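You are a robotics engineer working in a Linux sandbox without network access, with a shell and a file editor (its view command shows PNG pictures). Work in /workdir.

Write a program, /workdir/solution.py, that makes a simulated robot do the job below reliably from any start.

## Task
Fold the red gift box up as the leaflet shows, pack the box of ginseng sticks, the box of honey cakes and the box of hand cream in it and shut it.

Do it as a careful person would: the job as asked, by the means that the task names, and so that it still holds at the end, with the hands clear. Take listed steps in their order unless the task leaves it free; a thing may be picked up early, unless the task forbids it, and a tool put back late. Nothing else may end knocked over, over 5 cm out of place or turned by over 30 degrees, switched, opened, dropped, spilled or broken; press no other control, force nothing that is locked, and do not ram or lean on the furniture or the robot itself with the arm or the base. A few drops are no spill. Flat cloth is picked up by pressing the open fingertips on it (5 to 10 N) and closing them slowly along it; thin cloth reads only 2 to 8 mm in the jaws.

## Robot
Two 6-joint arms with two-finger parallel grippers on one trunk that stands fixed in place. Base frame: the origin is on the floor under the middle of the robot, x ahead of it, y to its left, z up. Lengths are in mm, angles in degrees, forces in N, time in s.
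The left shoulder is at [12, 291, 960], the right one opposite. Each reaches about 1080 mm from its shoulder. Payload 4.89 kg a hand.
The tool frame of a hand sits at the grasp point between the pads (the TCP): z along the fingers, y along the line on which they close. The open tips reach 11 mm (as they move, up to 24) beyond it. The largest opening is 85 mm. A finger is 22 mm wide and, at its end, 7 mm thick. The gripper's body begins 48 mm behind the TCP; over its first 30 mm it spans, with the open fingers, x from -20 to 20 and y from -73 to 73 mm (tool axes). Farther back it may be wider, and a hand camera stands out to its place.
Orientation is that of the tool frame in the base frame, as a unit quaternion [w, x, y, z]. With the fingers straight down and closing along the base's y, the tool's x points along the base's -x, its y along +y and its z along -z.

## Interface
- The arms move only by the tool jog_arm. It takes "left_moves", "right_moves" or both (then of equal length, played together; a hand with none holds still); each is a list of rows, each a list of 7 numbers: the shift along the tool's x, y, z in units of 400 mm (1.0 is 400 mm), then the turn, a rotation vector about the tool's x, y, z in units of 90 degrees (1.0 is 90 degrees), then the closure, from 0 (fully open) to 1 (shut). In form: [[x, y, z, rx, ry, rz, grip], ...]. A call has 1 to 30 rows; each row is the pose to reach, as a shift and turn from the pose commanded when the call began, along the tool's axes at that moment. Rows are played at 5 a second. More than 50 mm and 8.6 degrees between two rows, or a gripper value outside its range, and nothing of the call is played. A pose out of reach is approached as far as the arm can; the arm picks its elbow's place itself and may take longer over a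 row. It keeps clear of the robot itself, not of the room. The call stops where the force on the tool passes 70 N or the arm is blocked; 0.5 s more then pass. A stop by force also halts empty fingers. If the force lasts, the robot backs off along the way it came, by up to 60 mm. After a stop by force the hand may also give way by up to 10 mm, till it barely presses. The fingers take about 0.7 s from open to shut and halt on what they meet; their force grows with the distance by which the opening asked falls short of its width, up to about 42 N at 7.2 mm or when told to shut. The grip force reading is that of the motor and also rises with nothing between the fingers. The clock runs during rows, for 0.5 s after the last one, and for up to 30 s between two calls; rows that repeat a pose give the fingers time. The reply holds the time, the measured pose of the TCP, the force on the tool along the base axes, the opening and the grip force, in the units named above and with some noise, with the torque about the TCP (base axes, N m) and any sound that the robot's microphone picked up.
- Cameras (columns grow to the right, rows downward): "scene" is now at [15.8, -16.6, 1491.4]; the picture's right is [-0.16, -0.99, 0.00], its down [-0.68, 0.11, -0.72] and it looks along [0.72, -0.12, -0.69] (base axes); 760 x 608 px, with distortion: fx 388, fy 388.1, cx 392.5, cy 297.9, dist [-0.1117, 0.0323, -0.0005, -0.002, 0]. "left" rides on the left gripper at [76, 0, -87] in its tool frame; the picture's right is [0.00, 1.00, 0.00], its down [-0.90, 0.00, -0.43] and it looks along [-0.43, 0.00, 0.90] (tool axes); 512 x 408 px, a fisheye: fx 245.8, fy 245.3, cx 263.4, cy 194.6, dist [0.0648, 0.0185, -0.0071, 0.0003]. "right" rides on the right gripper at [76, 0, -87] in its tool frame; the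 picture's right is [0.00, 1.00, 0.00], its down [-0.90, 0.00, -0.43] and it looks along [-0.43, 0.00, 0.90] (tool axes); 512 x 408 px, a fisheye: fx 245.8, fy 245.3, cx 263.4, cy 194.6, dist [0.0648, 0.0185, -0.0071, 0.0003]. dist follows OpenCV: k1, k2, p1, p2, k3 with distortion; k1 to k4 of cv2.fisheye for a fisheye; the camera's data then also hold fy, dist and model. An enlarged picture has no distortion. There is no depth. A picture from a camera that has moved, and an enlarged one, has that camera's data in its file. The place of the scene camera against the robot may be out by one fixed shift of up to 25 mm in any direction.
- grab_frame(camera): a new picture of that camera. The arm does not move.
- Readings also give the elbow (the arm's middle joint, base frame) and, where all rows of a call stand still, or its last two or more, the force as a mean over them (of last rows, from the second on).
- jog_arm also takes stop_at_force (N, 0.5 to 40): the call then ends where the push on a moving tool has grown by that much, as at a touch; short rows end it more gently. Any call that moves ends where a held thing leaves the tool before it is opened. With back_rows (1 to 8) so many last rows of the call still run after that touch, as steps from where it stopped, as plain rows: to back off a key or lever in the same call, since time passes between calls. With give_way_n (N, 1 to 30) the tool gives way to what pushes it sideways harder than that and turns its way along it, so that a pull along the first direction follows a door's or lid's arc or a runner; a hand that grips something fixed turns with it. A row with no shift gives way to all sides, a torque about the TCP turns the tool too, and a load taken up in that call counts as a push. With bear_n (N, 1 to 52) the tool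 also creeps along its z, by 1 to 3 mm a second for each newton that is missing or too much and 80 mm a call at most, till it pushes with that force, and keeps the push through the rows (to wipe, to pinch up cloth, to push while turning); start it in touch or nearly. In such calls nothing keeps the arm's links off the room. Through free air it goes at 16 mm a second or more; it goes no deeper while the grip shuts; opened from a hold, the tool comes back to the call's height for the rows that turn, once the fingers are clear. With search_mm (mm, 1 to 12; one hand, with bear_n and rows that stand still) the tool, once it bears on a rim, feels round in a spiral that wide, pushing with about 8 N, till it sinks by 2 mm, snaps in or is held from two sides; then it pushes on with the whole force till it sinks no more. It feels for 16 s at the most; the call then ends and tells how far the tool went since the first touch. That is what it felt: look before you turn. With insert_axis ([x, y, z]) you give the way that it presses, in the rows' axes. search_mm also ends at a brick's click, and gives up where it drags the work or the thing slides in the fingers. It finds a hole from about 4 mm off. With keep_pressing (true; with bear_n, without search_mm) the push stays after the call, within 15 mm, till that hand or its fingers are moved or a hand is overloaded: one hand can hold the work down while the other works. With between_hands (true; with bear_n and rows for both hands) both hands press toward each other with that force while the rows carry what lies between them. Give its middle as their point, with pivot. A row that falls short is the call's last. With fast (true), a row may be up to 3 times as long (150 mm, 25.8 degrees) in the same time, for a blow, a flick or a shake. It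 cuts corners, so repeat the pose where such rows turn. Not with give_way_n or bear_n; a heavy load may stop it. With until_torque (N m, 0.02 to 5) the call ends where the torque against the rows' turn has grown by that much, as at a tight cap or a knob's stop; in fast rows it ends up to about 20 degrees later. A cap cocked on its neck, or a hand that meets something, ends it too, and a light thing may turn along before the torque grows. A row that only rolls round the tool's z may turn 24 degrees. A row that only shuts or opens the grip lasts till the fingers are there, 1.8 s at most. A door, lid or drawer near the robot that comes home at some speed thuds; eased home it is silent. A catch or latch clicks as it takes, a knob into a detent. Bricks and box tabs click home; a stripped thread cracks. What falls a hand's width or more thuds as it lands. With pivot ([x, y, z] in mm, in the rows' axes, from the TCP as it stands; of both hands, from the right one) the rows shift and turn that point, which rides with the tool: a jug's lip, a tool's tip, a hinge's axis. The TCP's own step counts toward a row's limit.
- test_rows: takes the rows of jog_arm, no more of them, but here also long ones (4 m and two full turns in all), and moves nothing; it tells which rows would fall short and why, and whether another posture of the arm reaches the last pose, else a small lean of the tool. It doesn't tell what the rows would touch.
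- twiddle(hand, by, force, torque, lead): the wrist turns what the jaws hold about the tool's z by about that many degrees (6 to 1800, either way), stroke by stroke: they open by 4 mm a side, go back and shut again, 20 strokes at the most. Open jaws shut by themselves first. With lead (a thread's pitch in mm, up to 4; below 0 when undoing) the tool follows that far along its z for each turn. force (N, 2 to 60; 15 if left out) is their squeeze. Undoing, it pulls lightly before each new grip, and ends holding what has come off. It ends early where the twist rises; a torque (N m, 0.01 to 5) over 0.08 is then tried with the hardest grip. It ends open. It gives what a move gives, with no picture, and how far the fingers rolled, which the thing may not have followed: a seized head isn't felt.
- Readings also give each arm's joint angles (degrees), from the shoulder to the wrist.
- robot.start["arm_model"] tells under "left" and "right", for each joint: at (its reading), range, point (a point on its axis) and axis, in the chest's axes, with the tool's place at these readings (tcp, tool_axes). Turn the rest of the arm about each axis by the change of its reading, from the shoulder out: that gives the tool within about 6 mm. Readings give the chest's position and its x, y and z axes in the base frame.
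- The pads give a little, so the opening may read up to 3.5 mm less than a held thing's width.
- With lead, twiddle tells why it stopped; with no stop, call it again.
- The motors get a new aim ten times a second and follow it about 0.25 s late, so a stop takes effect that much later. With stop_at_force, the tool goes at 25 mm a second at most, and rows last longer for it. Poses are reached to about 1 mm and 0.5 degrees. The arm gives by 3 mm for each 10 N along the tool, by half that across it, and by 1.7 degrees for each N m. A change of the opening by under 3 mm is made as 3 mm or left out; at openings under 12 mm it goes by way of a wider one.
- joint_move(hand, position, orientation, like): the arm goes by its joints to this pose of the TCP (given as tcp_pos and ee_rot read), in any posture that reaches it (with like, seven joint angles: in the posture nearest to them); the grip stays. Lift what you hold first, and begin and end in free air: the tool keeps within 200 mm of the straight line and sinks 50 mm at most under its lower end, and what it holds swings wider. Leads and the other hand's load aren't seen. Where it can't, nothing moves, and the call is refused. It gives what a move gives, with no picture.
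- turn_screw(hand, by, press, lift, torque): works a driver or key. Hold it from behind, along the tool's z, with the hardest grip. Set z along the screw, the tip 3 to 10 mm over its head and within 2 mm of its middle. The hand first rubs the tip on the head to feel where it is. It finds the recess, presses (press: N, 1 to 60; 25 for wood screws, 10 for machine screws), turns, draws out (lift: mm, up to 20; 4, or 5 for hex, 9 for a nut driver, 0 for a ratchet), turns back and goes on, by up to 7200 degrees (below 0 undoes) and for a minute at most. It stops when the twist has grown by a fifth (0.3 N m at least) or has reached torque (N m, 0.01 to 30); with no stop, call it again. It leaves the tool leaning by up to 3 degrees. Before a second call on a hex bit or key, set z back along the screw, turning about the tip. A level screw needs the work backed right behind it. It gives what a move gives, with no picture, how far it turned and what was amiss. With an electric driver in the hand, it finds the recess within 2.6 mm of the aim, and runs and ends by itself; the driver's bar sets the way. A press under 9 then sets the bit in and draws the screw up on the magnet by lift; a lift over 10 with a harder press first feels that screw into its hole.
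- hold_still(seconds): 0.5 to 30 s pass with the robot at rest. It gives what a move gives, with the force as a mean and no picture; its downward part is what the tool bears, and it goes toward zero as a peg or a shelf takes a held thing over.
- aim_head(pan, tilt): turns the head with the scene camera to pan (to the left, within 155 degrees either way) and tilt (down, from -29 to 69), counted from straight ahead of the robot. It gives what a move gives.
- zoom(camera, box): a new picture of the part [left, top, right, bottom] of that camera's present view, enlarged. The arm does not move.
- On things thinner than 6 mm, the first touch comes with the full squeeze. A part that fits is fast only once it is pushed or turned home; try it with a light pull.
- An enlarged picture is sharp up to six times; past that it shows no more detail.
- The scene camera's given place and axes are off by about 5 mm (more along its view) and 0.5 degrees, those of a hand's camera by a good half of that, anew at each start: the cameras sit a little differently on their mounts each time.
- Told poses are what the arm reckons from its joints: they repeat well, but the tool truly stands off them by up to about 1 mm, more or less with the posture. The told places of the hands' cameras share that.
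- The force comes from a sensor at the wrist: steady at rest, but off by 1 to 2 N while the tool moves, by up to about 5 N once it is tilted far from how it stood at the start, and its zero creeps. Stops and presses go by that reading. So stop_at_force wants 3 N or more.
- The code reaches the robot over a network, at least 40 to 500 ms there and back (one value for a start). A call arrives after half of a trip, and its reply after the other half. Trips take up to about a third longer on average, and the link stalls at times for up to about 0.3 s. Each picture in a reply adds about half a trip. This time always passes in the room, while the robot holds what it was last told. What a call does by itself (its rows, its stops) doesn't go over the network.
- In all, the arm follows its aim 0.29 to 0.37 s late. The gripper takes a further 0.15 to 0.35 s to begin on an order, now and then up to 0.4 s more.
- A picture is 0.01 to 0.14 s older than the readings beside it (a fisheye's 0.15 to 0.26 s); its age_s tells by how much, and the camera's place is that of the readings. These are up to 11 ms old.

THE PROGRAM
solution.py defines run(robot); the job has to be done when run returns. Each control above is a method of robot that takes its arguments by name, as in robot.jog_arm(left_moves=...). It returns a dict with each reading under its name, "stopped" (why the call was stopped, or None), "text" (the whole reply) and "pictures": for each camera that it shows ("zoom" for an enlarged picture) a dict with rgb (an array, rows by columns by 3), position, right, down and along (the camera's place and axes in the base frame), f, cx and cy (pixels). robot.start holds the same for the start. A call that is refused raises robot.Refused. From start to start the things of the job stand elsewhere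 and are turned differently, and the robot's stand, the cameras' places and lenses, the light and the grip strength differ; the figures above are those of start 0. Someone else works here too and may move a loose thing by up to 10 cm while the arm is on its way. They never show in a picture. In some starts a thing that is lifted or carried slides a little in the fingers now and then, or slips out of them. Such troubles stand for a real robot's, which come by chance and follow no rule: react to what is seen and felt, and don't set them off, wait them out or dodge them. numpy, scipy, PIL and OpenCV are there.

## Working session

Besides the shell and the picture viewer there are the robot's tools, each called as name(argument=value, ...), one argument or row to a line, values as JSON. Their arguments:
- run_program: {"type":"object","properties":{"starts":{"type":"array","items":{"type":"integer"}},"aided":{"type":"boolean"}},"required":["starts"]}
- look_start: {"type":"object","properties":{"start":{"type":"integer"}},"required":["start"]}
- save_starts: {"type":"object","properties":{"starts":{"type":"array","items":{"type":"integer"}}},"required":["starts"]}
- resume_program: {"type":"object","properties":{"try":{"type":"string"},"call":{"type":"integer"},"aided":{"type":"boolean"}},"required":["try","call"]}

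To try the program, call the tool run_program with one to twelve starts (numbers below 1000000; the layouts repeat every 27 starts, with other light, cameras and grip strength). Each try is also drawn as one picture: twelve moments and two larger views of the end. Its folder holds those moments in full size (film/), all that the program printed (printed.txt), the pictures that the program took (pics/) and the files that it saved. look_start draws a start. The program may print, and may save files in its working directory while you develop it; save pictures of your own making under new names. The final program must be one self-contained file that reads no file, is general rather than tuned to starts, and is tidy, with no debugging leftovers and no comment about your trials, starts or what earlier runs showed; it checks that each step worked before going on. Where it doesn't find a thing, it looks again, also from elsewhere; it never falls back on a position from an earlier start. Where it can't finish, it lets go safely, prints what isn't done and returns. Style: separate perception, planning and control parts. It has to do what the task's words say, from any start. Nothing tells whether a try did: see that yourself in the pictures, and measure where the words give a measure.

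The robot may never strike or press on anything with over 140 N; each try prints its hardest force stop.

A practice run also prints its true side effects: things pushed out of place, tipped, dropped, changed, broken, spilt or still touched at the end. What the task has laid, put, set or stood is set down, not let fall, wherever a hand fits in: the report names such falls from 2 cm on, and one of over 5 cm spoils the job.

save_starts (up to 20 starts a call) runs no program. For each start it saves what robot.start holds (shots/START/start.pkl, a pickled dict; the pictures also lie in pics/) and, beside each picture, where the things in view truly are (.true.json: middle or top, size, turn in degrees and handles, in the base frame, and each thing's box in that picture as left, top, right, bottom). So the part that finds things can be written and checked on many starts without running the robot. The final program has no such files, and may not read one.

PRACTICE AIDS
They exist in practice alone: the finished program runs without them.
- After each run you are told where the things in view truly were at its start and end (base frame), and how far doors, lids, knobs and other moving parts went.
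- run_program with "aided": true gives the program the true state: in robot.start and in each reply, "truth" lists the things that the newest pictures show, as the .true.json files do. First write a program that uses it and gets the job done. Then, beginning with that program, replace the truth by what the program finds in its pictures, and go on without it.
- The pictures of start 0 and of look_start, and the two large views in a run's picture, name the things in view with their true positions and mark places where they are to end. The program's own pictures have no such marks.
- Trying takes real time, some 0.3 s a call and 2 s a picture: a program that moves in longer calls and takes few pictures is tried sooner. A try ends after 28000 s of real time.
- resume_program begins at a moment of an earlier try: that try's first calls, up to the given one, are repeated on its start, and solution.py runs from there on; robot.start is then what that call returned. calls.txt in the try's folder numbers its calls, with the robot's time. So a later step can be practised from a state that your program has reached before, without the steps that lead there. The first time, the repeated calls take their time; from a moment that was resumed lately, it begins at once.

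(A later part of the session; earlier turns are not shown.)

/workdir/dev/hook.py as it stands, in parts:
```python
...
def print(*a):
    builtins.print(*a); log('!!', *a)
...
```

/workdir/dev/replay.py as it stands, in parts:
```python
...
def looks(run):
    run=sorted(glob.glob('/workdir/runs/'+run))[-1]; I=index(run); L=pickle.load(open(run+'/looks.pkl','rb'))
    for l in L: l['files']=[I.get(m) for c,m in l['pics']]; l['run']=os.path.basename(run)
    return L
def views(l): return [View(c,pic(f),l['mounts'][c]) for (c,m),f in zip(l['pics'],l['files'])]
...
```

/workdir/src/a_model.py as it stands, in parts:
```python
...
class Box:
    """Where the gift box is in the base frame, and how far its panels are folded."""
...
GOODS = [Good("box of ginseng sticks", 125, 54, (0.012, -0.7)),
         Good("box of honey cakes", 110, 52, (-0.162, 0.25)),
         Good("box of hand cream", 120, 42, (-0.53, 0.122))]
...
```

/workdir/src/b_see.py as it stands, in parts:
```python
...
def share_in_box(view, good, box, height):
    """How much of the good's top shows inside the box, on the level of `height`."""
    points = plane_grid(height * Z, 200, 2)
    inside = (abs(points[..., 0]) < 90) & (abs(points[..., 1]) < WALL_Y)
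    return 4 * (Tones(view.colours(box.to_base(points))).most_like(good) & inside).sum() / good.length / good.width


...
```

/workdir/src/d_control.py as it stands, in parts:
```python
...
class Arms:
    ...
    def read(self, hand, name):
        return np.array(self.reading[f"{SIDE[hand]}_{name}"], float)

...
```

View /workdir/tmp/s.jpg

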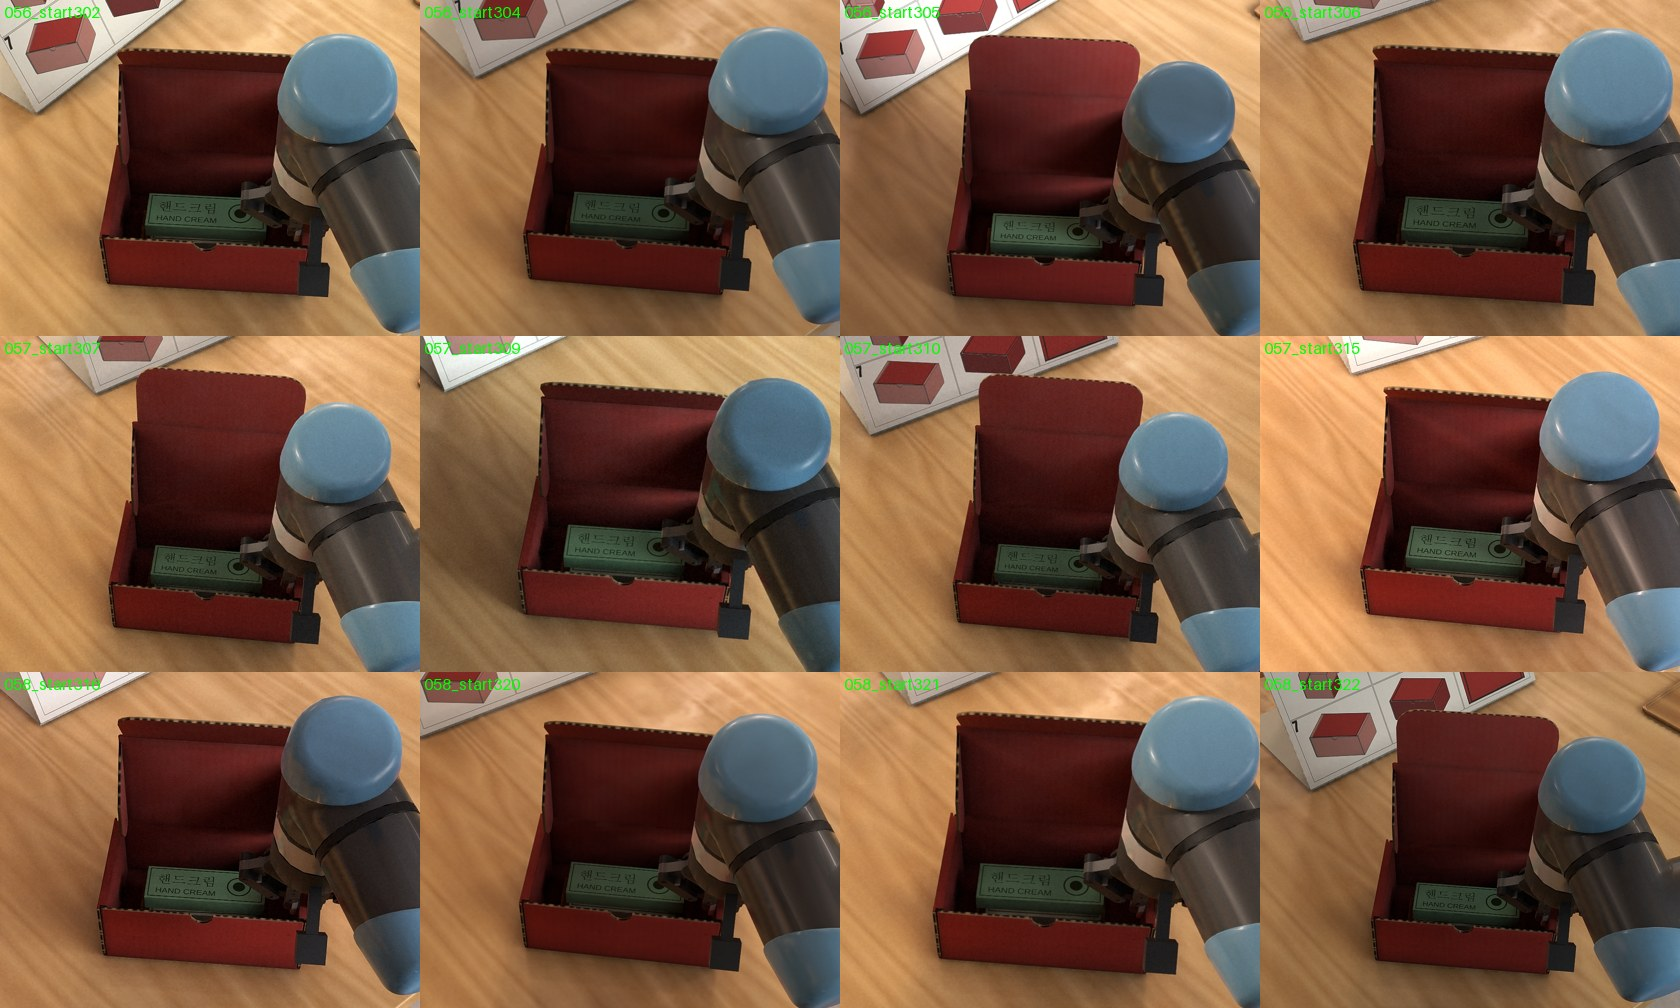

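```bash
cd /workdir; cat > tmp/ib4.py <<'E'
exec(open('/workdir/dev/replay.py').read())
import re
for run in sorted(glob.glob('runs/05[015]*')):
    steps={int(m[1]):int(m[2]) for m in re.finditer(r'== STEP (\d+) after call (\d+)',open(run+'/log.txt').read())}
    l=[l for l in looks(os.path.basename(run)) if l['kind']=='track' and l['n']>steps[14]][0]
    print(run[5:],'empty box:',[round(float(share_in_box(views(l)[2],g,Box(*l['found']),20)),2) for g in GOODS])
E
python3 tmp/ib4.py
```

```text
050_start215 empty box: [0.0, 0.09, 0.0]
050_start217 empty box: [0.0, 0.09, 0.0]
050_start218 empty box: [0.0, 0.12, 0.0]
050_start219 empty box: [0.0, 0.12, 0.0]
051_start205 empty box: [0.0, 0.11, 0.0]
051_start206 empty box: [0.0, 0.1, 0.0]
051_start220 empty box: [0.0, 0.12, 0.0]
051_start222 empty box: [0.0, 0.08, 0.0]
055_start1019 empty box: [0.0, 0.09, 0.0]
055_start1020 empty box: [0.0, 0.1, 0.0]
055_start1021 empty box: [0.0, 0.09, 0.0]
055_start1057 empty box: [0.0, 0.12, 0.0]
```

run_program(
  starts=[1021,203,220,1057],
  aided=true,
)

```text
start 1021: the program ran to its end; ended at 806 s after 401 calls; force stops 0; side effects: none; picture: runs/059_start1021/film.png
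truly, at the start (base frame, mm): red gift box middle [668.0, -80.0, 726.0], turned -45.0 degrees; box of ginseng sticks middle [991.0, -467.0, 737.0], turned -27.0 degrees; red gift box inside top [671.0, -77.0, 728.0], turned -45.0 degrees; box of honey cakes middle [1033.0, -385.0, 737.0], turned -27.0 degrees; box of hand cream middle [1075.0, -304.0, 737.0], turned -27.0 degrees; red gift box left outer wall middle [572.0, 17.0, 726.0], turned to -0.0 degrees (shut 90.0, open 0.0); red gift box left wall top middle [544.0, 46.0, 726.0], turned to 0.0 degrees (shut 90.0, open 0.0); red gift box left inner wall middle [515.0, 74.0, 726.0], turned to 0.0 degrees (shut 90.0, open 0.0); red gift box left front ear middle [515.0, -61.0, 726.0], turned to -0.0 degrees (shut 90.0, open 0.0); red gift box left back ear middle [650.0, 73.0, 726.0], turned to 0.0 degrees (shut 90.0, open 0.0); red gift box front wall middle [599.0, -148.0, 726.0], turned to 0.0 degrees (shut 90.0, open 0.0); red gift box back wall middle [737.0, -12.0, 726.0], turned to -0.0 degrees (shut 90.0, open 0.0); red gift box left lid wing middle [723.0, 136.0, 726.0], turned to 0.0 degrees (shut 90.0, open 0.0); red gift box lid middle [804.0, 54.0, 726.0], turned to -0.0 degrees (shut 90.0, open 0.0); red gift box right front ear middle [685.0, -234.0, 726.0], turned to -0.0 degrees (shut 90.0, open 0.0); red gift box right outer wall middle [763.0, -177.0, 726.0], turned to -0.0 degrees (shut 90.0, open 0.0)
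truly, at the end (base frame, mm): red gift box middle [576.0, 59.0, 726.0], turned -88.0 degrees; red gift box right wall top middle [578.0, -36.0, 801.0], turned to 91.0 degrees (shut 90.0, open 0.0); red gift box left wall top middle [573.0, 155.0, 801.0], turned to 93.1 degrees (shut 90.0, open 0.0); red gift box right outer wall middle [578.0, -39.0, 764.0], turned to 89.6 degrees (shut 90.0, open 0.0); red gift box right front ear middle [545.0, -37.0, 763.0], turned to 89.5 degrees (shut 90.0, open 0.0); red gift box left outer wall middle [573.0, 158.0, 764.0], turned to 89.7 degrees (shut 90.0, open 0.0); red gift box left front ear middle [540.0, 153.0, 763.0], turned to 89.5 degrees (shut 90.0, open 0.0); red gift box right inner wall middle [578.0, -32.0, 764.0], turned to 88.4 degrees (shut 90.0, open 0.0); red gift box right lid wing middle [580.0, -25.0, 772.0], turned to 95.0 degrees (shut 90.0, open 0.0); red gift box left inner wall middle [573.0, 151.0, 764.0], turned to 86.4 degrees (shut 90.0, open 0.0); red gift box left lid wing middle [575.0, 144.0, 772.0], turned to 94.9 degrees (shut 90.0, open 0.0); red gift box lid middle [576.0, 59.0, 800.0], turned to 90.8 degrees (shut 90.0, open 0.0); red gift box tuck flap middle [519.0, 58.0, 764.0], turned to 88.9 degrees (shut 90.0, open 0.0); red gift box front wall middle [516.0, 58.0, 764.0], turned to 89.3 degrees (shut 90.0, open 0.0); red gift box back wall middle [634.0, 61.0, 764.0], turned to 91.0 degrees (shut 90.0, open 0.0)
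truly, parts that move: red gift box left outer wall turns from 90 (shut) to 0 (open) degrees: -0 at the start, -0 to 90.3 on the way, 89.7 at the end; red gift box left wall top turns from 90 (shut) to 0 (open) degrees: 0 at the start, -0.7 to 97.3 on the way, 93.1 at the end; red gift box left inner wall turns from 90 (shut) to 0 (open) degrees: 0 at the start, 0 to 108.5 on the way, 86.4 at the end; red gift box left front ear turns from 90 (shut) to 0 (open) degrees: -0 at the start, -42.2 to 144.6 on the way, 89.5 at the end; red gift box left back ear turns from 90 (shut) to 0 (open) degrees: 0 at the start, -35.6 to 148.3 on the way, 89.5 at the end; red gift box front wall turns from 90 (shut) to 0 (open) degrees: 0 at the start, 0 to 150.6 on the way, 89.3 at the end; red gift box back wall turns from 90 (shut) to 0 (open) degrees: -0 at the start, -0.8 to 150.1 on the way, 91 at the end; red gift box left lid wing turns from 90 (shut) to 0 (open) degrees: 0 at the start, 0 to 160.8 on the way, 94.9 at the end
The gift box is folded, packed and shut.

start 203: the program ran to its end; ended at 832 s after 403 calls; force stops 0; side effects: none; picture: runs/059_start203/film.png
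truly, at the start (base frame, mm): red gift box middle [732.0, -121.0, 726.0], turned -28.0 degrees; box of ginseng sticks middle [970.0, -413.0, 737.0], turned -34.0 degrees; red gift box inside top [734.0, -117.0, 728.0], turned -28.0 degrees; box of honey cakes middle [1022.0, -336.0, 737.0], turned -34.0 degrees; box of hand cream middle [1074.0, -260.0, 737.0], turned -34.0 degrees; red gift box right front ear middle [793.0, -262.0, 726.0], turned to -0.0 degrees (shut 90.0, open 0.0); red gift box left inner wall middle [541.0, -17.0, 726.0], turned to 0.0 degrees (shut 90.0, open 0.0); red gift box front wall middle [686.0, -205.0, 726.0], turned to 0.0 degrees (shut 90.0, open 0.0); red gift box left wall top middle [576.0, -36.0, 726.0], turned to 0.0 degrees (shut 90.0, open 0.0); red gift box left back ear middle [670.0, 21.0, 726.0], turned to 0.0 degrees (shut 90.0, open 0.0); red gift box left lid wing middle [722.0, 102.0, 726.0], turned to 0.0 degrees (shut 90.0, open 0.0); red gift box left outer wall middle [612.0, -56.0, 726.0], turned to -0.0 degrees (shut 90.0, open 0.0); red gift box left front ear middle [580.0, -146.0, 726.0], turned to -0.0 degrees (shut 90.0, open 0.0); red gift box right outer wall middle [851.0, -186.0, 726.0], turned to -0.0 degrees (shut 90.0, open 0.0); red gift box right wall top middle [887.0, -205.0, 726.0], turned to 0.0 degrees (shut 90.0, open 0.0); red gift box back wall middle [778.0, -36.0, 726.0], turned to -0.0 degrees (shut 90.0, open 0.0)
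truly, at the end (base frame, mm): red gift box middle [583.0, 59.0, 726.0], turned -88.0 degrees; red gift box right wall top middle [587.0, -36.0, 801.0], turned to 91.8 degrees (shut 90.0, open 0.0); red gift box left wall top middle [579.0, 155.0, 801.0], turned to 93.3 degrees (shut 90.0, open 0.0); red gift box right front ear middle [554.0, -37.0, 763.0], turned to 89.5 degrees (shut 90.0, open 0.0); red gift box right outer wall middle [587.0, -39.0, 764.0], turned to 89.6 degrees (shut 90.0, open 0.0); red gift box left outer wall middle [579.0, 158.0, 764.0], turned to 89.7 degrees (shut 90.0, open 0.0); red gift box left front ear middle [546.0, 153.0, 763.0], turned to 89.5 degrees (shut 90.0, open 0.0); red gift box right inner wall middle [587.0, -32.0, 764.0], turned to 87.7 degrees (shut 90.0, open 0.0); red gift box left inner wall middle [579.0, 151.0, 764.0], turned to 86.2 degrees (shut 90.0, open 0.0); red gift box right lid wing middle [588.0, -25.0, 772.0], turned to 94.8 degrees (shut 90.0, open 0.0); red gift box left lid wing middle [581.0, 144.0, 772.0], turned to 94.4 degrees (shut 90.0, open 0.0); red gift box lid middle [584.0, 59.0, 800.0], turned to 90.2 degrees (shut 90.0, open 0.0); red gift box tuck flap middle [527.0, 57.0, 765.0], turned to 89.5 degrees (shut 90.0, open 0.0); red gift box front wall middle [524.0, 57.0, 764.0], turned to 89.4 degrees (shut 90.0, open 0.0); red gift box back wall middle [642.0, 62.0, 764.0], turned to 90.9 degrees (shut 90.0, open 0.0)
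truly, parts that move: red gift box right front ear turns from 90 (shut) to 0 (open) degrees: -0 at the start, -37.3 to 152 on the way, 89.5 at the end; red gift box left inner wall turns from 90 (shut) to 0 (open) degrees: 0 at the start, 0 to 109.3 on the way, 86.2 at the end; red gift box front wall turns from 90 (shut) to 0 (open) degrees: 0 at the start, 0 to 149.4 on the way, 89.4 at the end; red gift box left wall top turns from 90 (shut) to 0 (open) degrees: 0 at the start, -0.8 to 95.4 on the way, 93.3 at the end; red gift box left back ear turns from 90 (shut) to 0 (open) degrees: 0 at the start, -39.1 to 144.4 on the way, 89.5 at the end; red gift box left lid wing turns from 90 (shut) to 0 (open) degrees: 0 at the start, 0 to 160.4 on the way, 94.4 at the end; red gift box left outer wall turns from 90 (shut) to 0 (open) degrees: -0 at the start, -0 to 90.3 on the way, 89.7 at the end; red gift box left front ear turns from 90 (shut) to 0 (open) degrees: -0 at the start, -37.3 to 145.9 on the way, 89.5 at the end
The gift box is folded, packed and shut.

start 220: the program ran to its end; ended at 812 s after 414 calls; force stops 0; side effects: none; picture: runs/059_start220/film.png
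truly, at the start (base frame, mm): red gift box middle [730.0, -154.0, 726.0], turned -49.0 degrees; box of ginseng sticks middle [932.0, -472.0, 737.0], turned -43.0 degrees; red gift box inside top [733.0, -152.0, 728.0], turned -49.0 degrees; box of honey cakes middle [994.0, -404.0, 737.0], turned -43.0 degrees; box of hand cream middle [1056.0, -337.0, 737.0], turned -43.0 degrees; red gift box left back ear middle [722.0, 0.0, 726.0], turned to 0.0 degrees (shut 90.0, open 0.0); red gift box left inner wall middle [587.0, 9.0, 726.0], turned to 0.0 degrees (shut 90.0, open 0.0); red gift box left wall top middle [613.0, -21.0, 726.0], turned to 0.0 degrees (shut 90.0, open 0.0); red gift box left lid wing middle [798.0, 58.0, 726.0], turned to 0.0 degrees (shut 90.0, open 0.0); red gift box left outer wall middle [640.0, -52.0, 726.0], turned to -0.0 degrees (shut 90.0, open 0.0); red gift box right front ear middle [738.0, -309.0, 726.0], turned to -0.0 degrees (shut 90.0, open 0.0); red gift box front wall middle [657.0, -218.0, 726.0], turned to 0.0 degrees (shut 90.0, open 0.0); red gift box back wall middle [803.0, -91.0, 726.0], turned to -0.0 degrees (shut 90.0, open 0.0); red gift box left front ear middle [578.0, -125.0, 726.0], turned to -0.0 degrees (shut 90.0, open 0.0); red gift box lid middle [874.0, -29.0, 726.0], turned to -0.0 degrees (shut 90.0, open 0.0); red gift box tuck flap middle [943.0, 31.0, 726.0], turned to -0.0 degrees (shut 90.0, open 0.0)
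truly, at the end (base frame, mm): red gift box middle [584.0, 58.0, 726.0], turned -89.0 degrees; red gift box right wall top middle [585.0, -37.0, 802.0], turned to 90.3 degrees (shut 90.0, open 0.0); red gift box left wall top middle [583.0, 153.0, 801.0], turned to 92.4 degrees (shut 90.0, open 0.0); red gift box right front ear middle [552.0, -38.0, 763.0], turned to 89.5 degrees (shut 90.0, open 0.0); red gift box right outer wall middle [585.0, -41.0, 764.0], turned to 89.6 degrees (shut 90.0, open 0.0); red gift box left outer wall middle [582.0, 156.0, 764.0], turned to 89.6 degrees (shut 90.0, open 0.0); red gift box right inner wall middle [585.0, -34.0, 765.0], turned to 89.2 degrees (shut 90.0, open 0.0); red gift box left front ear middle [550.0, 153.0, 763.0], turned to 89.5 degrees (shut 90.0, open 0.0); red gift box right lid wing middle [586.0, -27.0, 771.0], turned to 95.3 degrees (shut 90.0, open 0.0); red gift box left inner wall middle [583.0, 149.0, 764.0], turned to 87.1 degrees (shut 90.0, open 0.0); red gift box left lid wing middle [584.0, 142.0, 771.0], turned to 95.9 degrees (shut 90.0, open 0.0); red gift box lid middle [584.0, 58.0, 799.0], turned to 91.1 degrees (shut 90.0, open 0.0); red gift box front wall middle [524.0, 57.0, 764.0], turned to 89.3 degrees (shut 90.0, open 0.0); red gift box tuck flap middle [527.0, 57.0, 763.0], turned to 88.5 degrees (shut 90.0, open 0.0); red gift box back wall middle [642.0, 58.0, 764.0], turned to 91.0 degrees (shut 90.0, open 0.0)
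truly, parts that move: red gift box left back ear turns from 90 (shut) to 0 (open) degrees: 0 at the start, -35.7 to 149 on the way, 89.5 at the end; red gift box left inner wall turns from 90 (shut) to 0 (open) degrees: 0 at the start, 0 to 108.6 on the way, 87.1 at the end; red gift box left wall top turns from 90 (shut) to 0 (open) degrees: 0 at the start, -0.8 to 96.5 on the way, 92.4 at the end; red gift box left lid wing turns from 90 (shut) to 0 (open) degrees: 0 at the start, 0 to 162.4 on the way, 95.9 at the end; red gift box left outer wall turns from 90 (shut) to 0 (open) degrees: -0 at the start, -0 to 90.3 on the way, 89.6 at the end; red gift box right front ear turns from 90 (shut) to 0 (open) degrees: -0 at the start, -40.8 to 149 on the way, 89.5 at the end; red gift box front wall turns from 90 (shut) to 0 (open) degrees: 0 at the start, 0 to 150.3 on the way, 89.3 at the end; red gift box back wall turns from 90 (shut) to 0 (open) degrees: -0 at the start, -1.1 to 150.1 on the way, 91 at the end
The gift box is folded, packed and shut.

start 1057: the program ran to its end; ended at 865 s after 424 calls; force stops 0; side effects: none; picture: runs/059_start1057/film.png
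truly, at the start (base frame, mm): red gift box middle [730.0, -154.0, 726.0], turned -49.0 degrees; box of ginseng sticks middle [932.0, -472.0, 737.0], turned -43.0 degrees; red gift box inside top [733.0, -152.0, 728.0], turned -49.0 degrees; box of honey cakes middle [994.0, -404.0, 737.0], turned -43.0 degrees; box of hand cream middle [1057.0, -336.0, 737.0], turned -43.0 degrees; red gift box left inner wall middle [587.0, 9.0, 726.0], turned to 0.0 degrees (shut 90.0, open 0.0); red gift box left wall top middle [613.0, -21.0, 726.0], turned to 0.0 degrees (shut 90.0, open 0.0); red gift box left outer wall middle [640.0, -52.0, 726.0], turned to -0.0 degrees (shut 90.0, open 0.0); red gift box left front ear middle [578.0, -125.0, 726.0], turned to -0.0 degrees (shut 90.0, open 0.0); red gift box left back ear middle [722.0, 0.0, 726.0], turned to 0.0 degrees (shut 90.0, open 0.0); red gift box front wall middle [657.0, -218.0, 726.0], turned to 0.0 degrees (shut 90.0, open 0.0); red gift box left lid wing middle [798.0, 58.0, 726.0], turned to 0.0 degrees (shut 90.0, open 0.0); red gift box back wall middle [803.0, -91.0, 726.0], turned to -0.0 degrees (shut 90.0, open 0.0); red gift box right front ear middle [738.0, -308.0, 726.0], turned to -0.0 degrees (shut 90.0, open 0.0); red gift box lid middle [874.0, -29.0, 726.0], turned to -0.0 degrees (shut 90.0, open 0.0)
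truly, at the end (base frame, mm): red gift box middle [576.0, 61.0, 726.0], turned -88.0 degrees; red gift box left wall top middle [573.0, 156.0, 801.0], turned to 93.2 degrees (shut 90.0, open 0.0); red gift box right wall top middle [579.0, -34.0, 802.0], turned to 86.4 degrees (shut 90.0, open 0.0); red gift box left outer wall middle [573.0, 159.0, 764.0], turned to 89.7 degrees (shut 90.0, open 0.0); red gift box right outer wall middle [579.0, -38.0, 764.0], turned to 89.6 degrees (shut 90.0, open 0.0); red gift box left front ear middle [540.0, 155.0, 763.0], turned to 89.5 degrees (shut 90.0, open 0.0); red gift box right front ear middle [546.0, -35.0, 763.0], turned to 89.5 degrees (shut 90.0, open 0.0); red gift box left inner wall middle [573.0, 152.0, 764.0], turned to 86.3 degrees (shut 90.0, open 0.0); red gift box right inner wall middle [579.0, -31.0, 765.0], turned to 93.0 degrees (shut 90.0, open 0.0); red gift box left lid wing middle [575.0, 145.0, 771.0], turned to 96.0 degrees (shut 90.0, open 0.0); red gift box right lid wing middle [580.0, -23.0, 771.0], turned to 95.8 degrees (shut 90.0, open 0.0); red gift box lid middle [576.0, 61.0, 799.0], turned to 91.3 degrees (shut 90.0, open 0.0); red gift box front wall middle [516.0, 59.0, 764.0], turned to 89.3 degrees (shut 90.0, open 0.0); red gift box tuck flap middle [519.0, 59.0, 763.0], turned to 88.3 degrees (shut 90.0, open 0.0); red gift box back wall middle [634.0, 63.0, 764.0], turned to 91.0 degrees (shut 90.0, open 0.0)
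truly, parts that move: red gift box left inner wall turns from 90 (shut) to 0 (open) degrees: 0 at the start, 0 to 109.4 on the way, 86.3 at the end; red gift box left wall top turns from 90 (shut) to 0 (open) degrees: 0 at the start, -0.8 to 97.6 on the way, 93.2 at the end; red gift box left outer wall turns from 90 (shut) to 0 (open) degrees: -0 at the start, -0 to 90.3 on the way, 89.7 at the end; red gift box left front ear turns from 90 (shut) to 0 (open) degrees: -0 at the start, -28.5 to 148.9 on the way, 89.5 at the end; red gift box left back ear turns from 90 (shut) to 0 (open) degrees: 0 at the start, -36 to 147.9 on the way, 89.5 at the end; red gift box front wall turns from 90 (shut) to 0 (open) degrees: 0 at the start, 0 to 147.4 on the way, 89.3 at the end; red gift box left lid wing turns from 90 (shut) to 0 (open) degrees: 0 at the start, 0 to 162 on the way, 96 at the end; red gift box back wall turns from 90 (shut) to 0 (open) degrees: -0 at the start, -0.8 to 150.1 on the way, 91 at the end
The gift box is folded, packed and shut.
```

```bash
cd /workdir; cmp solution.py bak/solution056.py && echo same
```

```text
same
```

run_program(
  starts=[540000,540001,540002,540003,540006,540011],
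  aided=false,
)

```text
start 540000: the program ran to its end; ended at 758 s after 403 calls; force stops 0; side effects: none; picture: runs/060_start540000/film.png
truly, at the start (base frame, mm): red gift box middle [716.0, -73.0, 726.0], turned -13.0 degrees; box of ginseng sticks middle [931.0, -405.0, 737.0], turned -40.0 degrees; red gift box inside top [717.0, -69.0, 728.0], turned -13.0 degrees; box of honey cakes middle [991.0, -335.0, 737.0], turned -40.0 degrees; box of hand cream middle [1051.0, -265.0, 737.0], turned -40.0 degrees; red gift box left lid wing middle [647.0, 139.0, 726.0], turned to 0.0 degrees (shut 90.0, open 0.0); red gift box left back ear middle [620.0, 47.0, 726.0], turned to 0.0 degrees (shut 90.0, open 0.0); red gift box lid middle [760.0, 114.0, 726.0], turned to -0.0 degrees (shut 90.0, open 0.0); red gift box back wall middle [738.0, 21.0, 726.0], turned to -0.0 degrees (shut 90.0, open 0.0); red gift box tuck flap middle [780.0, 202.0, 726.0], turned to -0.0 degrees (shut 90.0, open 0.0); red gift box left outer wall middle [584.0, -42.0, 726.0], turned to -0.0 degrees (shut 90.0, open 0.0); red gift box left wall top middle [544.0, -33.0, 726.0], turned to 0.0 degrees (shut 90.0, open 0.0); red gift box left inner wall middle [505.0, -24.0, 726.0], turned to 0.0 degrees (shut 90.0, open 0.0); red gift box right lid wing middle [872.0, 87.0, 726.0], turned to 0.0 degrees (shut 90.0, open 0.0); red gift box left front ear middle [577.0, -138.0, 726.0], turned to -0.0 degrees (shut 90.0, open 0.0); red gift box right back ear middle [856.0, -8.0, 726.0], turned to 0.0 degrees (shut 90.0, open 0.0)
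truly, at the end (base frame, mm): red gift box middle [577.0, 60.0, 726.0], turned -89.0 degrees; red gift box right wall top middle [579.0, -35.0, 801.0], turned to 92.8 degrees (shut 90.0, open 0.0); red gift box left wall top middle [575.0, 156.0, 801.0], turned to 93.2 degrees (shut 90.0, open 0.0); red gift box right outer wall middle [579.0, -38.0, 764.0], turned to 89.7 degrees (shut 90.0, open 0.0); red gift box right front ear middle [546.0, -35.0, 763.0], turned to 89.5 degrees (shut 90.0, open 0.0); red gift box left outer wall middle [575.0, 159.0, 764.0], turned to 89.7 degrees (shut 90.0, open 0.0); red gift box left front ear middle [542.0, 155.0, 763.0], turned to 89.5 degrees (shut 90.0, open 0.0); red gift box right inner wall middle [579.0, -31.0, 764.0], turned to 86.6 degrees (shut 90.0, open 0.0); red gift box left inner wall middle [575.0, 152.0, 764.0], turned to 86.3 degrees (shut 90.0, open 0.0); red gift box right lid wing middle [581.0, -24.0, 771.0], turned to 95.2 degrees (shut 90.0, open 0.0); red gift box left lid wing middle [577.0, 145.0, 771.0], turned to 94.8 degrees (shut 90.0, open 0.0); red gift box lid middle [578.0, 60.0, 799.0], turned to 91.1 degrees (shut 90.0, open 0.0); red gift box front wall middle [518.0, 59.0, 764.0], turned to 89.3 degrees (shut 90.0, open 0.0); red gift box tuck flap middle [521.0, 59.0, 763.0], turned to 88.5 degrees (shut 90.0, open 0.0); red gift box back wall middle [636.0, 62.0, 764.0], turned to 91.0 degrees (shut 90.0, open 0.0)
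truly, parts that move: red gift box left lid wing turns from 90 (shut) to 0 (open) degrees: 0 at the start, 0 to 160.8 on the way, 94.8 at the end; red gift box left back ear turns from 90 (shut) to 0 (open) degrees: 0 at the start, -36.5 to 147.9 on the way, 89.5 at the end; red gift box lid turns from 90 (shut) to 0 (open) degrees: -0 at the start, -1.4 to 91.1 on the way, 91.1 at the end; red gift box back wall turns from 90 (shut) to 0 (open) degrees: -0 at the start, -0.8 to 150.3 on the way, 91 at the end; red gift box tuck flap turns from 90 (shut) to 0 (open) degrees: -0 at the start, -0 to 114.3 on the way, 88.5 at the end; red gift box left outer wall turns from 90 (shut) to 0 (open) degrees: -0 at the start, -0 to 90.3 on the way, 89.7 at the end; red gift box left wall top turns from 90 (shut) to 0 (open) degrees: 0 at the start, -0.8 to 97.4 on the way, 93.2 at the end; red gift box left inner wall turns from 90 (shut) to 0 (open) degrees: 0 at the start, 0 to 110.4 on the way, 86.3 at the end
The gift box is folded, packed and shut.

start 540001: the program ran to its end; ended at 754 s after 406 calls; force stops 0; side effects: none; picture: runs/060_start540001/film.png
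truly, at the start (base frame, mm): red gift box middle [694.0, -106.0, 726.0], turned -43.0 degrees; box of ginseng sticks middle [931.0, -428.0, 737.0], turned -40.0 degrees; red gift box inside top [696.0, -103.0, 728.0], turned -43.0 degrees; box of honey cakes middle [990.0, -358.0, 737.0], turned -40.0 degrees; box of hand cream middle [1049.0, -287.0, 737.0], turned -40.0 degrees; red gift box left inner wall middle [534.0, 41.0, 726.0], turned to 0.0 degrees (shut 90.0, open 0.0); red gift box left wall top middle [564.0, 14.0, 726.0], turned to 0.0 degrees (shut 90.0, open 0.0); red gift box left back ear middle [669.0, 46.0, 726.0], turned to 0.0 degrees (shut 90.0, open 0.0); red gift box left outer wall middle [594.0, -14.0, 726.0], turned to -0.0 degrees (shut 90.0, open 0.0); red gift box right front ear middle [718.0, -259.0, 726.0], turned to -0.0 degrees (shut 90.0, open 0.0); red gift box left lid wing middle [739.0, 112.0, 726.0], turned to 0.0 degrees (shut 90.0, open 0.0); red gift box front wall middle [628.0, -177.0, 726.0], turned to 0.0 degrees (shut 90.0, open 0.0); red gift box left front ear middle [540.0, -94.0, 726.0], turned to -0.0 degrees (shut 90.0, open 0.0); red gift box back wall middle [759.0, -35.0, 726.0], turned to -0.0 degrees (shut 90.0, open 0.0); red gift box lid middle [824.0, 34.0, 726.0], turned to -0.0 degrees (shut 90.0, open 0.0)
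truly, at the end (base frame, mm): red gift box middle [583.0, 60.0, 726.0], turned -89.0 degrees; red gift box right wall top middle [585.0, -35.0, 801.0], turned to 92.9 degrees (shut 90.0, open 0.0); red gift box left wall top middle [581.0, 155.0, 801.0], turned to 92.3 degrees (shut 90.0, open 0.0); red gift box right front ear middle [552.0, -36.0, 763.0], turned to 89.5 degrees (shut 90.0, open 0.0); red gift box right outer wall middle [585.0, -39.0, 764.0], turned to 89.7 degrees (shut 90.0, open 0.0); red gift box left outer wall middle [581.0, 158.0, 764.0], turned to 89.6 degrees (shut 90.0, open 0.0); red gift box left front ear middle [549.0, 154.0, 763.0], turned to 89.5 degrees (shut 90.0, open 0.0); red gift box right inner wall middle [585.0, -32.0, 764.0], turned to 86.5 degrees (shut 90.0, open 0.0); red gift box left inner wall middle [581.0, 151.0, 764.0], turned to 87.2 degrees (shut 90.0, open 0.0); red gift box right lid wing middle [586.0, -25.0, 771.0], turned to 94.9 degrees (shut 90.0, open 0.0); red gift box left lid wing middle [583.0, 145.0, 771.0], turned to 94.8 degrees (shut 90.0, open 0.0); red gift box lid middle [583.0, 60.0, 799.0], turned to 91.1 degrees (shut 90.0, open 0.0); red gift box front wall middle [524.0, 59.0, 764.0], turned to 89.3 degrees (shut 90.0, open 0.0); red gift box tuck flap middle [527.0, 59.0, 763.0], turned to 88.5 degrees (shut 90.0, open 0.0); red gift box back wall middle [642.0, 61.0, 764.0], turned to 91.0 degrees (shut 90.0, open 0.0); gift box leaflet middle [975.0, 254.0, 858.0], turned -50.0 degrees
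truly, parts that move: red gift box left inner wall turns from 90 (shut) to 0 (open) degrees: 0 at the start, 0 to 109.9 on the way, 87.2 at the end; red gift box left wall top turns from 90 (shut) to 0 (open) degrees: 0 at the start, -0.7 to 96.5 on the way, 92.3 at the end; red gift box left back ear turns from 90 (shut) to 0 (open) degrees: 0 at the start, -36.2 to 146 on the way, 89.5 at the end; red gift box left outer wall turns from 90 (shut) to 0 (open) degrees: -0 at the start, -0 to 90.3 on the way, 89.6 at the end; red gift box right front ear turns from 90 (shut) to 0 (open) degrees: -0 at the start, -38.7 to 149.1 on the way, 89.5 at the end; red gift box left lid wing turns from 90 (shut) to 0 (open) degrees: 0 at the start, 0 to 160.9 on the way, 94.8 at the end; red gift box front wall turns from 90 (shut) to 0 (open) degrees: 0 at the start, 0 to 149.7 on the way, 89.3 at the end; red gift box left front ear turns from 90 (shut) to 0 (open) degrees: -0 at the start, -38.7 to 145.2 on the way, 89.5 at the end
The gift box is folded, packed and shut.

start 540002: the program ran to its end; ended at 583 s after 291 calls; force stops 0; side effects: none; picture: runs/060_start540002/film.png
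truly, at the start (base frame, mm): red gift box middle [718.0, -179.0, 726.0], turned -15.0 degrees; box of ginseng sticks middle [954.0, -453.0, 737.0], turned -36.0 degrees; red gift box inside top [719.0, -175.0, 728.0], turned -15.0 degrees; box of honey cakes middle [1008.0, -378.0, 737.0], turned -36.0 degrees; box of hand cream middle [1062.0, -304.0, 737.0], turned -36.0 degrees; red gift box left lid wing middle [656.0, 35.0, 726.0], turned to 0.0 degrees (shut 90.0, open 0.0); red gift box left back ear middle [625.0, -56.0, 726.0], turned to 0.0 degrees (shut 90.0, open 0.0); red gift box left front ear middle [576.0, -240.0, 726.0], turned to -0.0 degrees (shut 90.0, open 0.0); red gift box left inner wall middle [508.0, -124.0, 726.0], turned to 0.0 degrees (shut 90.0, open 0.0); red gift box left wall top middle [547.0, -134.0, 726.0], turned to 0.0 degrees (shut 90.0, open 0.0); red gift box left outer wall middle [586.0, -145.0, 726.0], turned to -0.0 degrees (shut 90.0, open 0.0); red gift box lid middle [767.0, 6.0, 726.0], turned to -0.0 degrees (shut 90.0, open 0.0); red gift box back wall middle [743.0, -86.0, 726.0], turned to -0.0 degrees (shut 90.0, open 0.0); red gift box front wall middle [693.0, -272.0, 726.0], turned to 0.0 degrees (shut 90.0, open 0.0); red gift box tuck flap middle [790.0, 94.0, 726.0], turned to -0.0 degrees (shut 90.0, open 0.0); red gift box right lid wing middle [878.0, -24.0, 726.0], turned to 0.0 degrees (shut 90.0, open 0.0)
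truly, at the end (base frame, mm): red gift box middle [580.0, 54.0, 726.0], turned -89.0 degrees; box of ginseng sticks middle [954.0, -453.0, 737.0], turned -36.0 degrees; red gift box inside top [584.0, 54.0, 728.0], turned -89.0 degrees; box of honey cakes middle [1008.0, -378.0, 737.0], turned -36.0 degrees; box of hand cream middle [1062.0, -304.0, 737.0], turned -36.0 degrees; red gift box left wall top middle [577.0, 200.0, 788.0], turned to 32.5 degrees (shut 90.0, open 0.0); red gift box right inner wall middle [585.0, -163.0, 727.0], turned to -0.1 degrees (shut 90.0, open 0.0); red gift box right lid wing middle [648.0, -60.0, 858.0], turned to 2.1 degrees (shut 90.0, open 0.0); red gift box left lid wing middle [643.0, 170.0, 858.0], turned to 1.2 degrees (shut 90.0, open 0.0); red gift box left inner wall middle [578.0, 167.0, 807.0], turned to 71.3 degrees (shut 90.0, open 0.0); red gift box right wall top middle [584.0, -123.0, 727.0], turned to 0.2 degrees (shut 90.0, open 0.0); red gift box left outer wall middle [578.0, 176.0, 756.0], turned to 50.5 degrees (shut 90.0, open 0.0); red gift box right front ear middle [548.0, -42.0, 764.0], turned to 88.8 degrees (shut 90.0, open 0.0); red gift box right outer wall middle [583.0, -82.0, 726.0], turned to 0.0 degrees (shut 90.0, open 0.0); red gift box left front ear middle [544.0, 150.0, 764.0], turned to 86.3 degrees (shut 90.0, open 0.0); red gift box right back ear middle [617.0, -42.0, 764.0], turned to 85.8 degrees (shut 90.0, open 0.0)
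truly, parts that move: red gift box left lid wing turns from 90 (shut) to 0 (open) degrees: 0 at the start, 0 to 1.4 on the way, 1.2 at the end; red gift box left back ear turns from 90 (shut) to 0 (open) degrees: 0 at the start, -38.4 to 147.6 on the way, 87.2 at the end; red gift box left front ear turns from 90 (shut) to 0 (open) degrees: -0 at the start, -40.9 to 146.3 on the way, 86.3 at the end; red gift box left inner wall turns from 90 (shut) to 0 (open) degrees: 0 at the start, 0 to 125.2 on the way, 71.3 at the end; red gift box left wall top turns from 90 (shut) to 0 (open) degrees: 0 at the start, -0.7 to 58.9 on the way, 32.5 at the end; red gift box left outer wall turns from 90 (shut) to 0 (open) degrees: -0 at the start, -0.1 to 90.4 on the way, 50.5 at the end; red gift box lid turns from 90 (shut) to 0 (open) degrees: -0 at the start, -1.9 to 7 on the way, 0.3 at the end; red gift box back wall turns from 90 (shut) to 0 (open) degrees: -0 at the start, -0.8 to 150.8 on the way, 86.8 at the end
Could not lock the left inner wall: the tabs have not clicked
Could not lock the left inner wall: the tabs have not clicked
Could not lock the left inner wall: the tabs have not clicked
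Could not lock the left inner wall: the tabs have not clicked
Not done: lock the left inner wall; raise the right outer wall; lock the right inner wall; pack the box of ginseng sticks; pack the box of honey cakes; pack the box of hand cream; turn in the right wing; turn in the left wing; crease the flap; shut the lid

start 540003: the program ran to its end; ended at 823 s after 411 calls; force stops 0; side effects: none; picture: runs/060_start540003/film.png
truly, at the start (base frame, mm): red gift box middle [642.0, -115.0, 726.0], turned -50.0 degrees; box of ginseng sticks middle [903.0, -438.0, 737.0], turned -51.0 degrees; red gift box inside top [645.0, -112.0, 728.0], turned -50.0 degrees; box of honey cakes middle [974.0, -380.0, 737.0], turned -51.0 degrees; box of hand cream middle [1045.0, -321.0, 737.0], turned -51.0 degrees; red gift box left wall top middle [529.0, 21.0, 726.0], turned to 0.0 degrees (shut 90.0, open 0.0); red gift box left inner wall middle [503.0, 52.0, 726.0], turned to 0.0 degrees (shut 90.0, open 0.0); red gift box left outer wall middle [555.0, -10.0, 726.0], turned to -0.0 degrees (shut 90.0, open 0.0); red gift box left back ear middle [638.0, 39.0, 726.0], turned to 0.0 degrees (shut 90.0, open 0.0); red gift box left front ear middle [491.0, -82.0, 726.0], turned to -0.0 degrees (shut 90.0, open 0.0); red gift box left lid wing middle [716.0, 95.0, 726.0], turned to 0.0 degrees (shut 90.0, open 0.0); red gift box back wall middle [716.0, -53.0, 726.0], turned to -0.0 degrees (shut 90.0, open 0.0); red gift box front wall middle [568.0, -176.0, 726.0], turned to -0.0 degrees (shut 90.0, open 0.0); red gift box right front ear middle [646.0, -269.0, 726.0], turned to -0.0 degrees (shut 90.0, open 0.0); red gift box lid middle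 [789.0, 7.0, 726.0], turned to -0.0 degrees (shut 90.0, open 0.0); red gift box tuck flap middle [860.0, 65.0, 726.0], turned to -0.0 degrees (shut 90.0, open 0.0)
truly, at the end (base frame, mm): red gift box middle [586.0, 57.0, 726.0], turned -91.0 degrees; red gift box right wall top middle [585.0, -38.0, 801.0], turned to 91.0 degrees (shut 90.0, open 0.0); red gift box left wall top middle [587.0, 152.0, 801.0], turned to 92.3 degrees (shut 90.0, open 0.0); red gift box right outer wall middle [585.0, -42.0, 764.0], turned to 89.6 degrees (shut 90.0, open 0.0); red gift box right front ear middle [552.0, -38.0, 763.0], turned to 89.5 degrees (shut 90.0, open 0.0); red gift box left front ear middle [554.0, 152.0, 763.0], turned to 89.5 degrees (shut 90.0, open 0.0); red gift box left outer wall middle [587.0, 155.0, 764.0], turned to 89.6 degrees (shut 90.0, open 0.0); red gift box right inner wall middle [585.0, -34.0, 764.0], turned to 88.4 degrees (shut 90.0, open 0.0); red gift box right lid wing middle [587.0, -28.0, 771.0], turned to 95.0 degrees (shut 90.0, open 0.0); red gift box left inner wall middle [587.0, 148.0, 764.0], turned to 87.1 degrees (shut 90.0, open 0.0); red gift box left lid wing middle [588.0, 141.0, 771.0], turned to 96.0 degrees (shut 90.0, open 0.0); red gift box lid middle [586.0, 57.0, 799.0], turned to 91.3 degrees (shut 90.0, open 0.0); red gift box front wall middle [526.0, 57.0, 764.0], turned to 89.3 degrees (shut 90.0, open 0.0); red gift box tuck flap middle [529.0, 57.0, 763.0], turned to 88.3 degrees (shut 90.0, open 0.0); red gift box back wall middle [644.0, 56.0, 764.0], turned to 91.0 degrees (shut 90.0, open 0.0)
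truly, parts that move: red gift box left wall top turns from 90 (shut) to 0 (open) degrees: 0 at the start, -0.7 to 96.8 on the way, 92.3 at the end; red gift box left inner wall turns from 90 (shut) to 0 (open) degrees: 0 at the start, 0 to 107 on the way, 87.1 at the end; red gift box left outer wall turns from 90 (shut) to 0 (open) degrees: -0 at the start, -0 to 90.3 on the way, 89.6 at the end; red gift box left back ear turns from 90 (shut) to 0 (open) degrees: 0 at the start, -36.4 to 151.1 on the way, 89.5 at the end; red gift box left front ear turns from 90 (shut) to 0 (open) degrees: -0 at the start, -30.2 to 144.1 on the way, 89.5 at the end; red gift box left lid wing turns from 90 (shut) to 0 (open) degrees: 0 at the start, 0 to 162.1 on the way, 96 at the end; red gift box back wall turns from 90 (shut) to 0 (open) degrees: -0 at the start, -0.9 to 150.2 on the way, 91 at the end; red gift box front wall turns from 90 (shut) to 0 (open) degrees: -0 at the start, -0 to 147.8 on the way, 89.3 at the end
The gift box is folded, packed and shut.

start 540006: the program ran to its end; ended at 812 s after 408 calls; force stops 0; side effects: none; picture: runs/060_start540006/film.png
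truly, at the start (base frame, mm): red gift box middle [663.0, -153.0, 726.0], turned -33.0 degrees; box of ginseng sticks middle [944.0, -423.0, 737.0], turned -29.0 degrees; red gift box inside top [666.0, -150.0, 728.0], turned -33.0 degrees; box of honey cakes middle [988.0, -343.0, 737.0], turned -29.0 degrees; box of hand cream middle [1032.0, -262.0, 737.0], turned -29.0 degrees; red gift box left lid wing middle [673.0, 70.0, 726.0], turned to 0.0 degrees (shut 90.0, open 0.0); red gift box left back ear middle [614.0, -7.0, 726.0], turned to 0.0 degrees (shut 90.0, open 0.0); red gift box left outer wall middle [550.0, -78.0, 726.0], turned to -0.0 degrees (shut 90.0, open 0.0); red gift box lid middle [769.0, 7.0, 726.0], turned to -0.0 degrees (shut 90.0, open 0.0); red gift box left wall top middle [516.0, -56.0, 726.0], turned to 0.0 degrees (shut 90.0, open 0.0); red gift box back wall middle [717.0, -73.0, 726.0], turned to -0.0 degrees (shut 90.0, open 0.0); red gift box left inner wall middle [482.0, -34.0, 726.0], turned to 0.0 degrees (shut 90.0, open 0.0); red gift box tuck flap middle [819.0, 83.0, 726.0], turned to -0.0 degrees (shut 90.0, open 0.0); red gift box left front ear middle [510.0, -166.0, 726.0], turned to -0.0 degrees (shut 90.0, open 0.0); red gift box right lid wing middle [865.0, -57.0, 726.0], turned to 0.0 degrees (shut 90.0, open 0.0); red gift box right back ear middle [817.0, -141.0, 726.0], turned to 0.0 degrees (shut 90.0, open 0.0)
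truly, at the end (base frame, mm): red gift box middle [578.0, 58.0, 726.0], turned -88.0 degrees; red gift box right wall top middle [581.0, -38.0, 801.0], turned to 93.1 degrees (shut 90.0, open 0.0); red gift box left wall top middle [574.0, 153.0, 801.0], turned to 92.6 degrees (shut 90.0, open 0.0); red gift box right front ear middle [548.0, -39.0, 763.0], turned to 89.5 degrees (shut 90.0, open 0.0); red gift box right outer wall middle [581.0, -41.0, 764.0], turned to 89.7 degrees (shut 90.0, open 0.0); red gift box left outer wall middle [574.0, 156.0, 764.0], turned to 89.7 degrees (shut 90.0, open 0.0); red gift box left front ear middle [541.0, 151.0, 763.0], turned to 89.5 degrees (shut 90.0, open 0.0); red gift box right inner wall middle [581.0, -34.0, 764.0], turned to 86.4 degrees (shut 90.0, open 0.0); red gift box right lid wing middle [582.0, -27.0, 772.0], turned to 94.8 degrees (shut 90.0, open 0.0); red gift box left inner wall middle [574.0, 149.0, 764.0], turned to 86.9 degrees (shut 90.0, open 0.0); red gift box left lid wing middle [576.0, 142.0, 772.0], turned to 95.4 degrees (shut 90.0, open 0.0); red gift box lid middle [578.0, 58.0, 800.0], turned to 90.8 degrees (shut 90.0, open 0.0); red gift box tuck flap middle [521.0, 56.0, 764.0], turned to 88.9 degrees (shut 90.0, open 0.0); red gift box front wall middle [518.0, 55.0, 764.0], turned to 89.3 degrees (shut 90.0, open 0.0); red gift box back wall middle [636.0, 60.0, 764.0], turned to 91.0 degrees (shut 90.0, open 0.0)
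truly, parts that move: red gift box left lid wing turns from 90 (shut) to 0 (open) degrees: 0 at the start, 0 to 161.6 on the way, 95.4 at the end; red gift box left back ear turns from 90 (shut) to 0 (open) degrees: 0 at the start, -35.2 to 148 on the way, 89.5 at the end; red gift box left outer wall turns from 90 (shut) to 0 (open) degrees: -0 at the start, -0 to 90.3 on the way, 89.7 at the end; red gift box lid turns from 90 (shut) to 0 (open) degrees: -0 at the start, -1.5 to 90.8 on the way, 90.8 at the end; red gift box left wall top turns from 90 (shut) to 0 (open) degrees: 0 at the start, -0.8 to 96.7 on the way, 92.6 at the end; red gift box back wall turns from 90 (shut) to 0 (open) degrees: -0 at the start, -0.7 to 150 on the way, 91 at the end; red gift box left inner wall turns from 90 (shut) to 0 (open) degrees: 0 at the start, 0 to 108.8 on the way, 86.9 at the end; red gift box tuck flap turns from 90 (shut) to 0 (open) degrees: -0 at the start, -0 to 114.3 on the way, 88.9 at the end
The gift box is folded, packed and shut.

start 540011: the program ran to its end; ended at 859 s after 415 calls; force stops 0; side effects: none; picture: runs/060_start540011/film.png
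truly, at the start (base frame, mm): red gift box middle [758.0, -101.0, 726.0], turned -20.0 degrees; box of ginseng sticks middle [961.0, -424.0, 737.0], turned -41.0 degrees; red gift box inside top [759.0, -97.0, 728.0], turned -20.0 degrees; box of honey cakes middle [1022.0, -355.0, 737.0], turned -41.0 degrees; box of hand cream middle [1083.0, -286.0, 737.0], turned -41.0 degrees; red gift box left inner wall middle [554.0, -25.0, 726.0], turned to 0.0 degrees (shut 90.0, open 0.0); red gift box left wall top middle [592.0, -39.0, 726.0], turned to 0.0 degrees (shut 90.0, open 0.0); red gift box left back ear middle [677.0, 31.0, 726.0], turned to 0.0 degrees (shut 90.0, open 0.0); red gift box left outer wall middle [630.0, -53.0, 726.0], turned to -0.0 degrees (shut 90.0, open 0.0); red gift box left lid wing middle [717.0, 119.0, 726.0], turned to 0.0 degrees (shut 90.0, open 0.0); red gift box left front ear middle [611.0, -147.0, 726.0], turned to -0.0 degrees (shut 90.0, open 0.0); red gift box back wall middle [792.0, -10.0, 726.0], turned to -0.0 degrees (shut 90.0, open 0.0); red gift box lid middle [825.0, 79.0, 726.0], turned to -0.0 degrees (shut 90.0, open 0.0); red gift box front wall middle [724.0, -191.0, 726.0], turned to 0.0 degrees (shut 90.0, open 0.0)
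truly, at the end (base frame, mm): red gift box middle [575.0, 58.0, 726.0], turned -88.0 degrees; red gift box right wall top middle [577.0, -37.0, 801.0], turned to 90.9 degrees (shut 90.0, open 0.0); red gift box left wall top middle [572.0, 153.0, 801.0], turned to 92.2 degrees (shut 90.0, open 0.0); red gift box right outer wall middle [577.0, -41.0, 764.0], turned to 89.6 degrees (shut 90.0, open 0.0); red gift box right front ear middle [545.0, -38.0, 763.0], turned to 89.5 degrees (shut 90.0, open 0.0); red gift box left outer wall middle [572.0, 156.0, 764.0], turned to 89.6 degrees (shut 90.0, open 0.0); red gift box right inner wall middle [577.0, -34.0, 764.0], turned to 88.5 degrees (shut 90.0, open 0.0); red gift box left front ear middle [539.0, 152.0, 763.0], turned to 89.5 degrees (shut 90.0, open 0.0); red gift box right lid wing middle [579.0, -27.0, 772.0], turned to 95.3 degrees (shut 90.0, open 0.0); red gift box left inner wall middle [572.0, 149.0, 764.0], turned to 87.2 degrees (shut 90.0, open 0.0); red gift box left lid wing middle [574.0, 142.0, 772.0], turned to 94.7 degrees (shut 90.0, open 0.0); red gift box lid middle [575.0, 58.0, 799.0], turned to 91.1 degrees (shut 90.0, open 0.0); red gift box tuck flap middle [518.0, 56.0, 763.0], turned to 88.6 degrees (shut 90.0, open 0.0); red gift box front wall middle [515.0, 56.0, 764.0], turned to 89.3 degrees (shut 90.0, open 0.0); red gift box back wall middle [633.0, 59.0, 764.0], turned to 91.0 degrees (shut 90.0, open 0.0)
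truly, parts that move: red gift box left inner wall turns from 90 (shut) to 0 (open) degrees: 0 at the start, 0 to 110.7 on the way, 87.2 at the end; red gift box left wall top turns from 90 (shut) to 0 (open) degrees: 0 at the start, -0.9 to 94.6 on the way, 92.2 at the end; red gift box left back ear turns from 90 (shut) to 0 (open) degrees: 0 at the start, -38.4 to 147.6 on the way, 89.5 at the end; red gift box left outer wall turns from 90 (shut) to 0 (open) degrees: -0 at the start, -0 to 90.3 on the way, 89.6 at the end; red gift box left lid wing turns from 90 (shut) to 0 (open) degrees: 0 at the start, 0 to 160.5 on the way, 94.7 at the end; red gift box left front ear turns from 90 (shut) to 0 (open) degrees: -0 at the start, -34.9 to 147.2 on the way, 89.5 at the end; red gift box back wall turns from 90 (shut) to 0 (open) degrees: -0 at the start, -0.8 to 150.7 on the way, 91 at the end; red gift box lid turns from 90 (shut) to 0 (open) degrees: -0 at the start, -1.7 to 91.1 on the way, 91.1 at the end
The gift box is folded, packed and shut.
```

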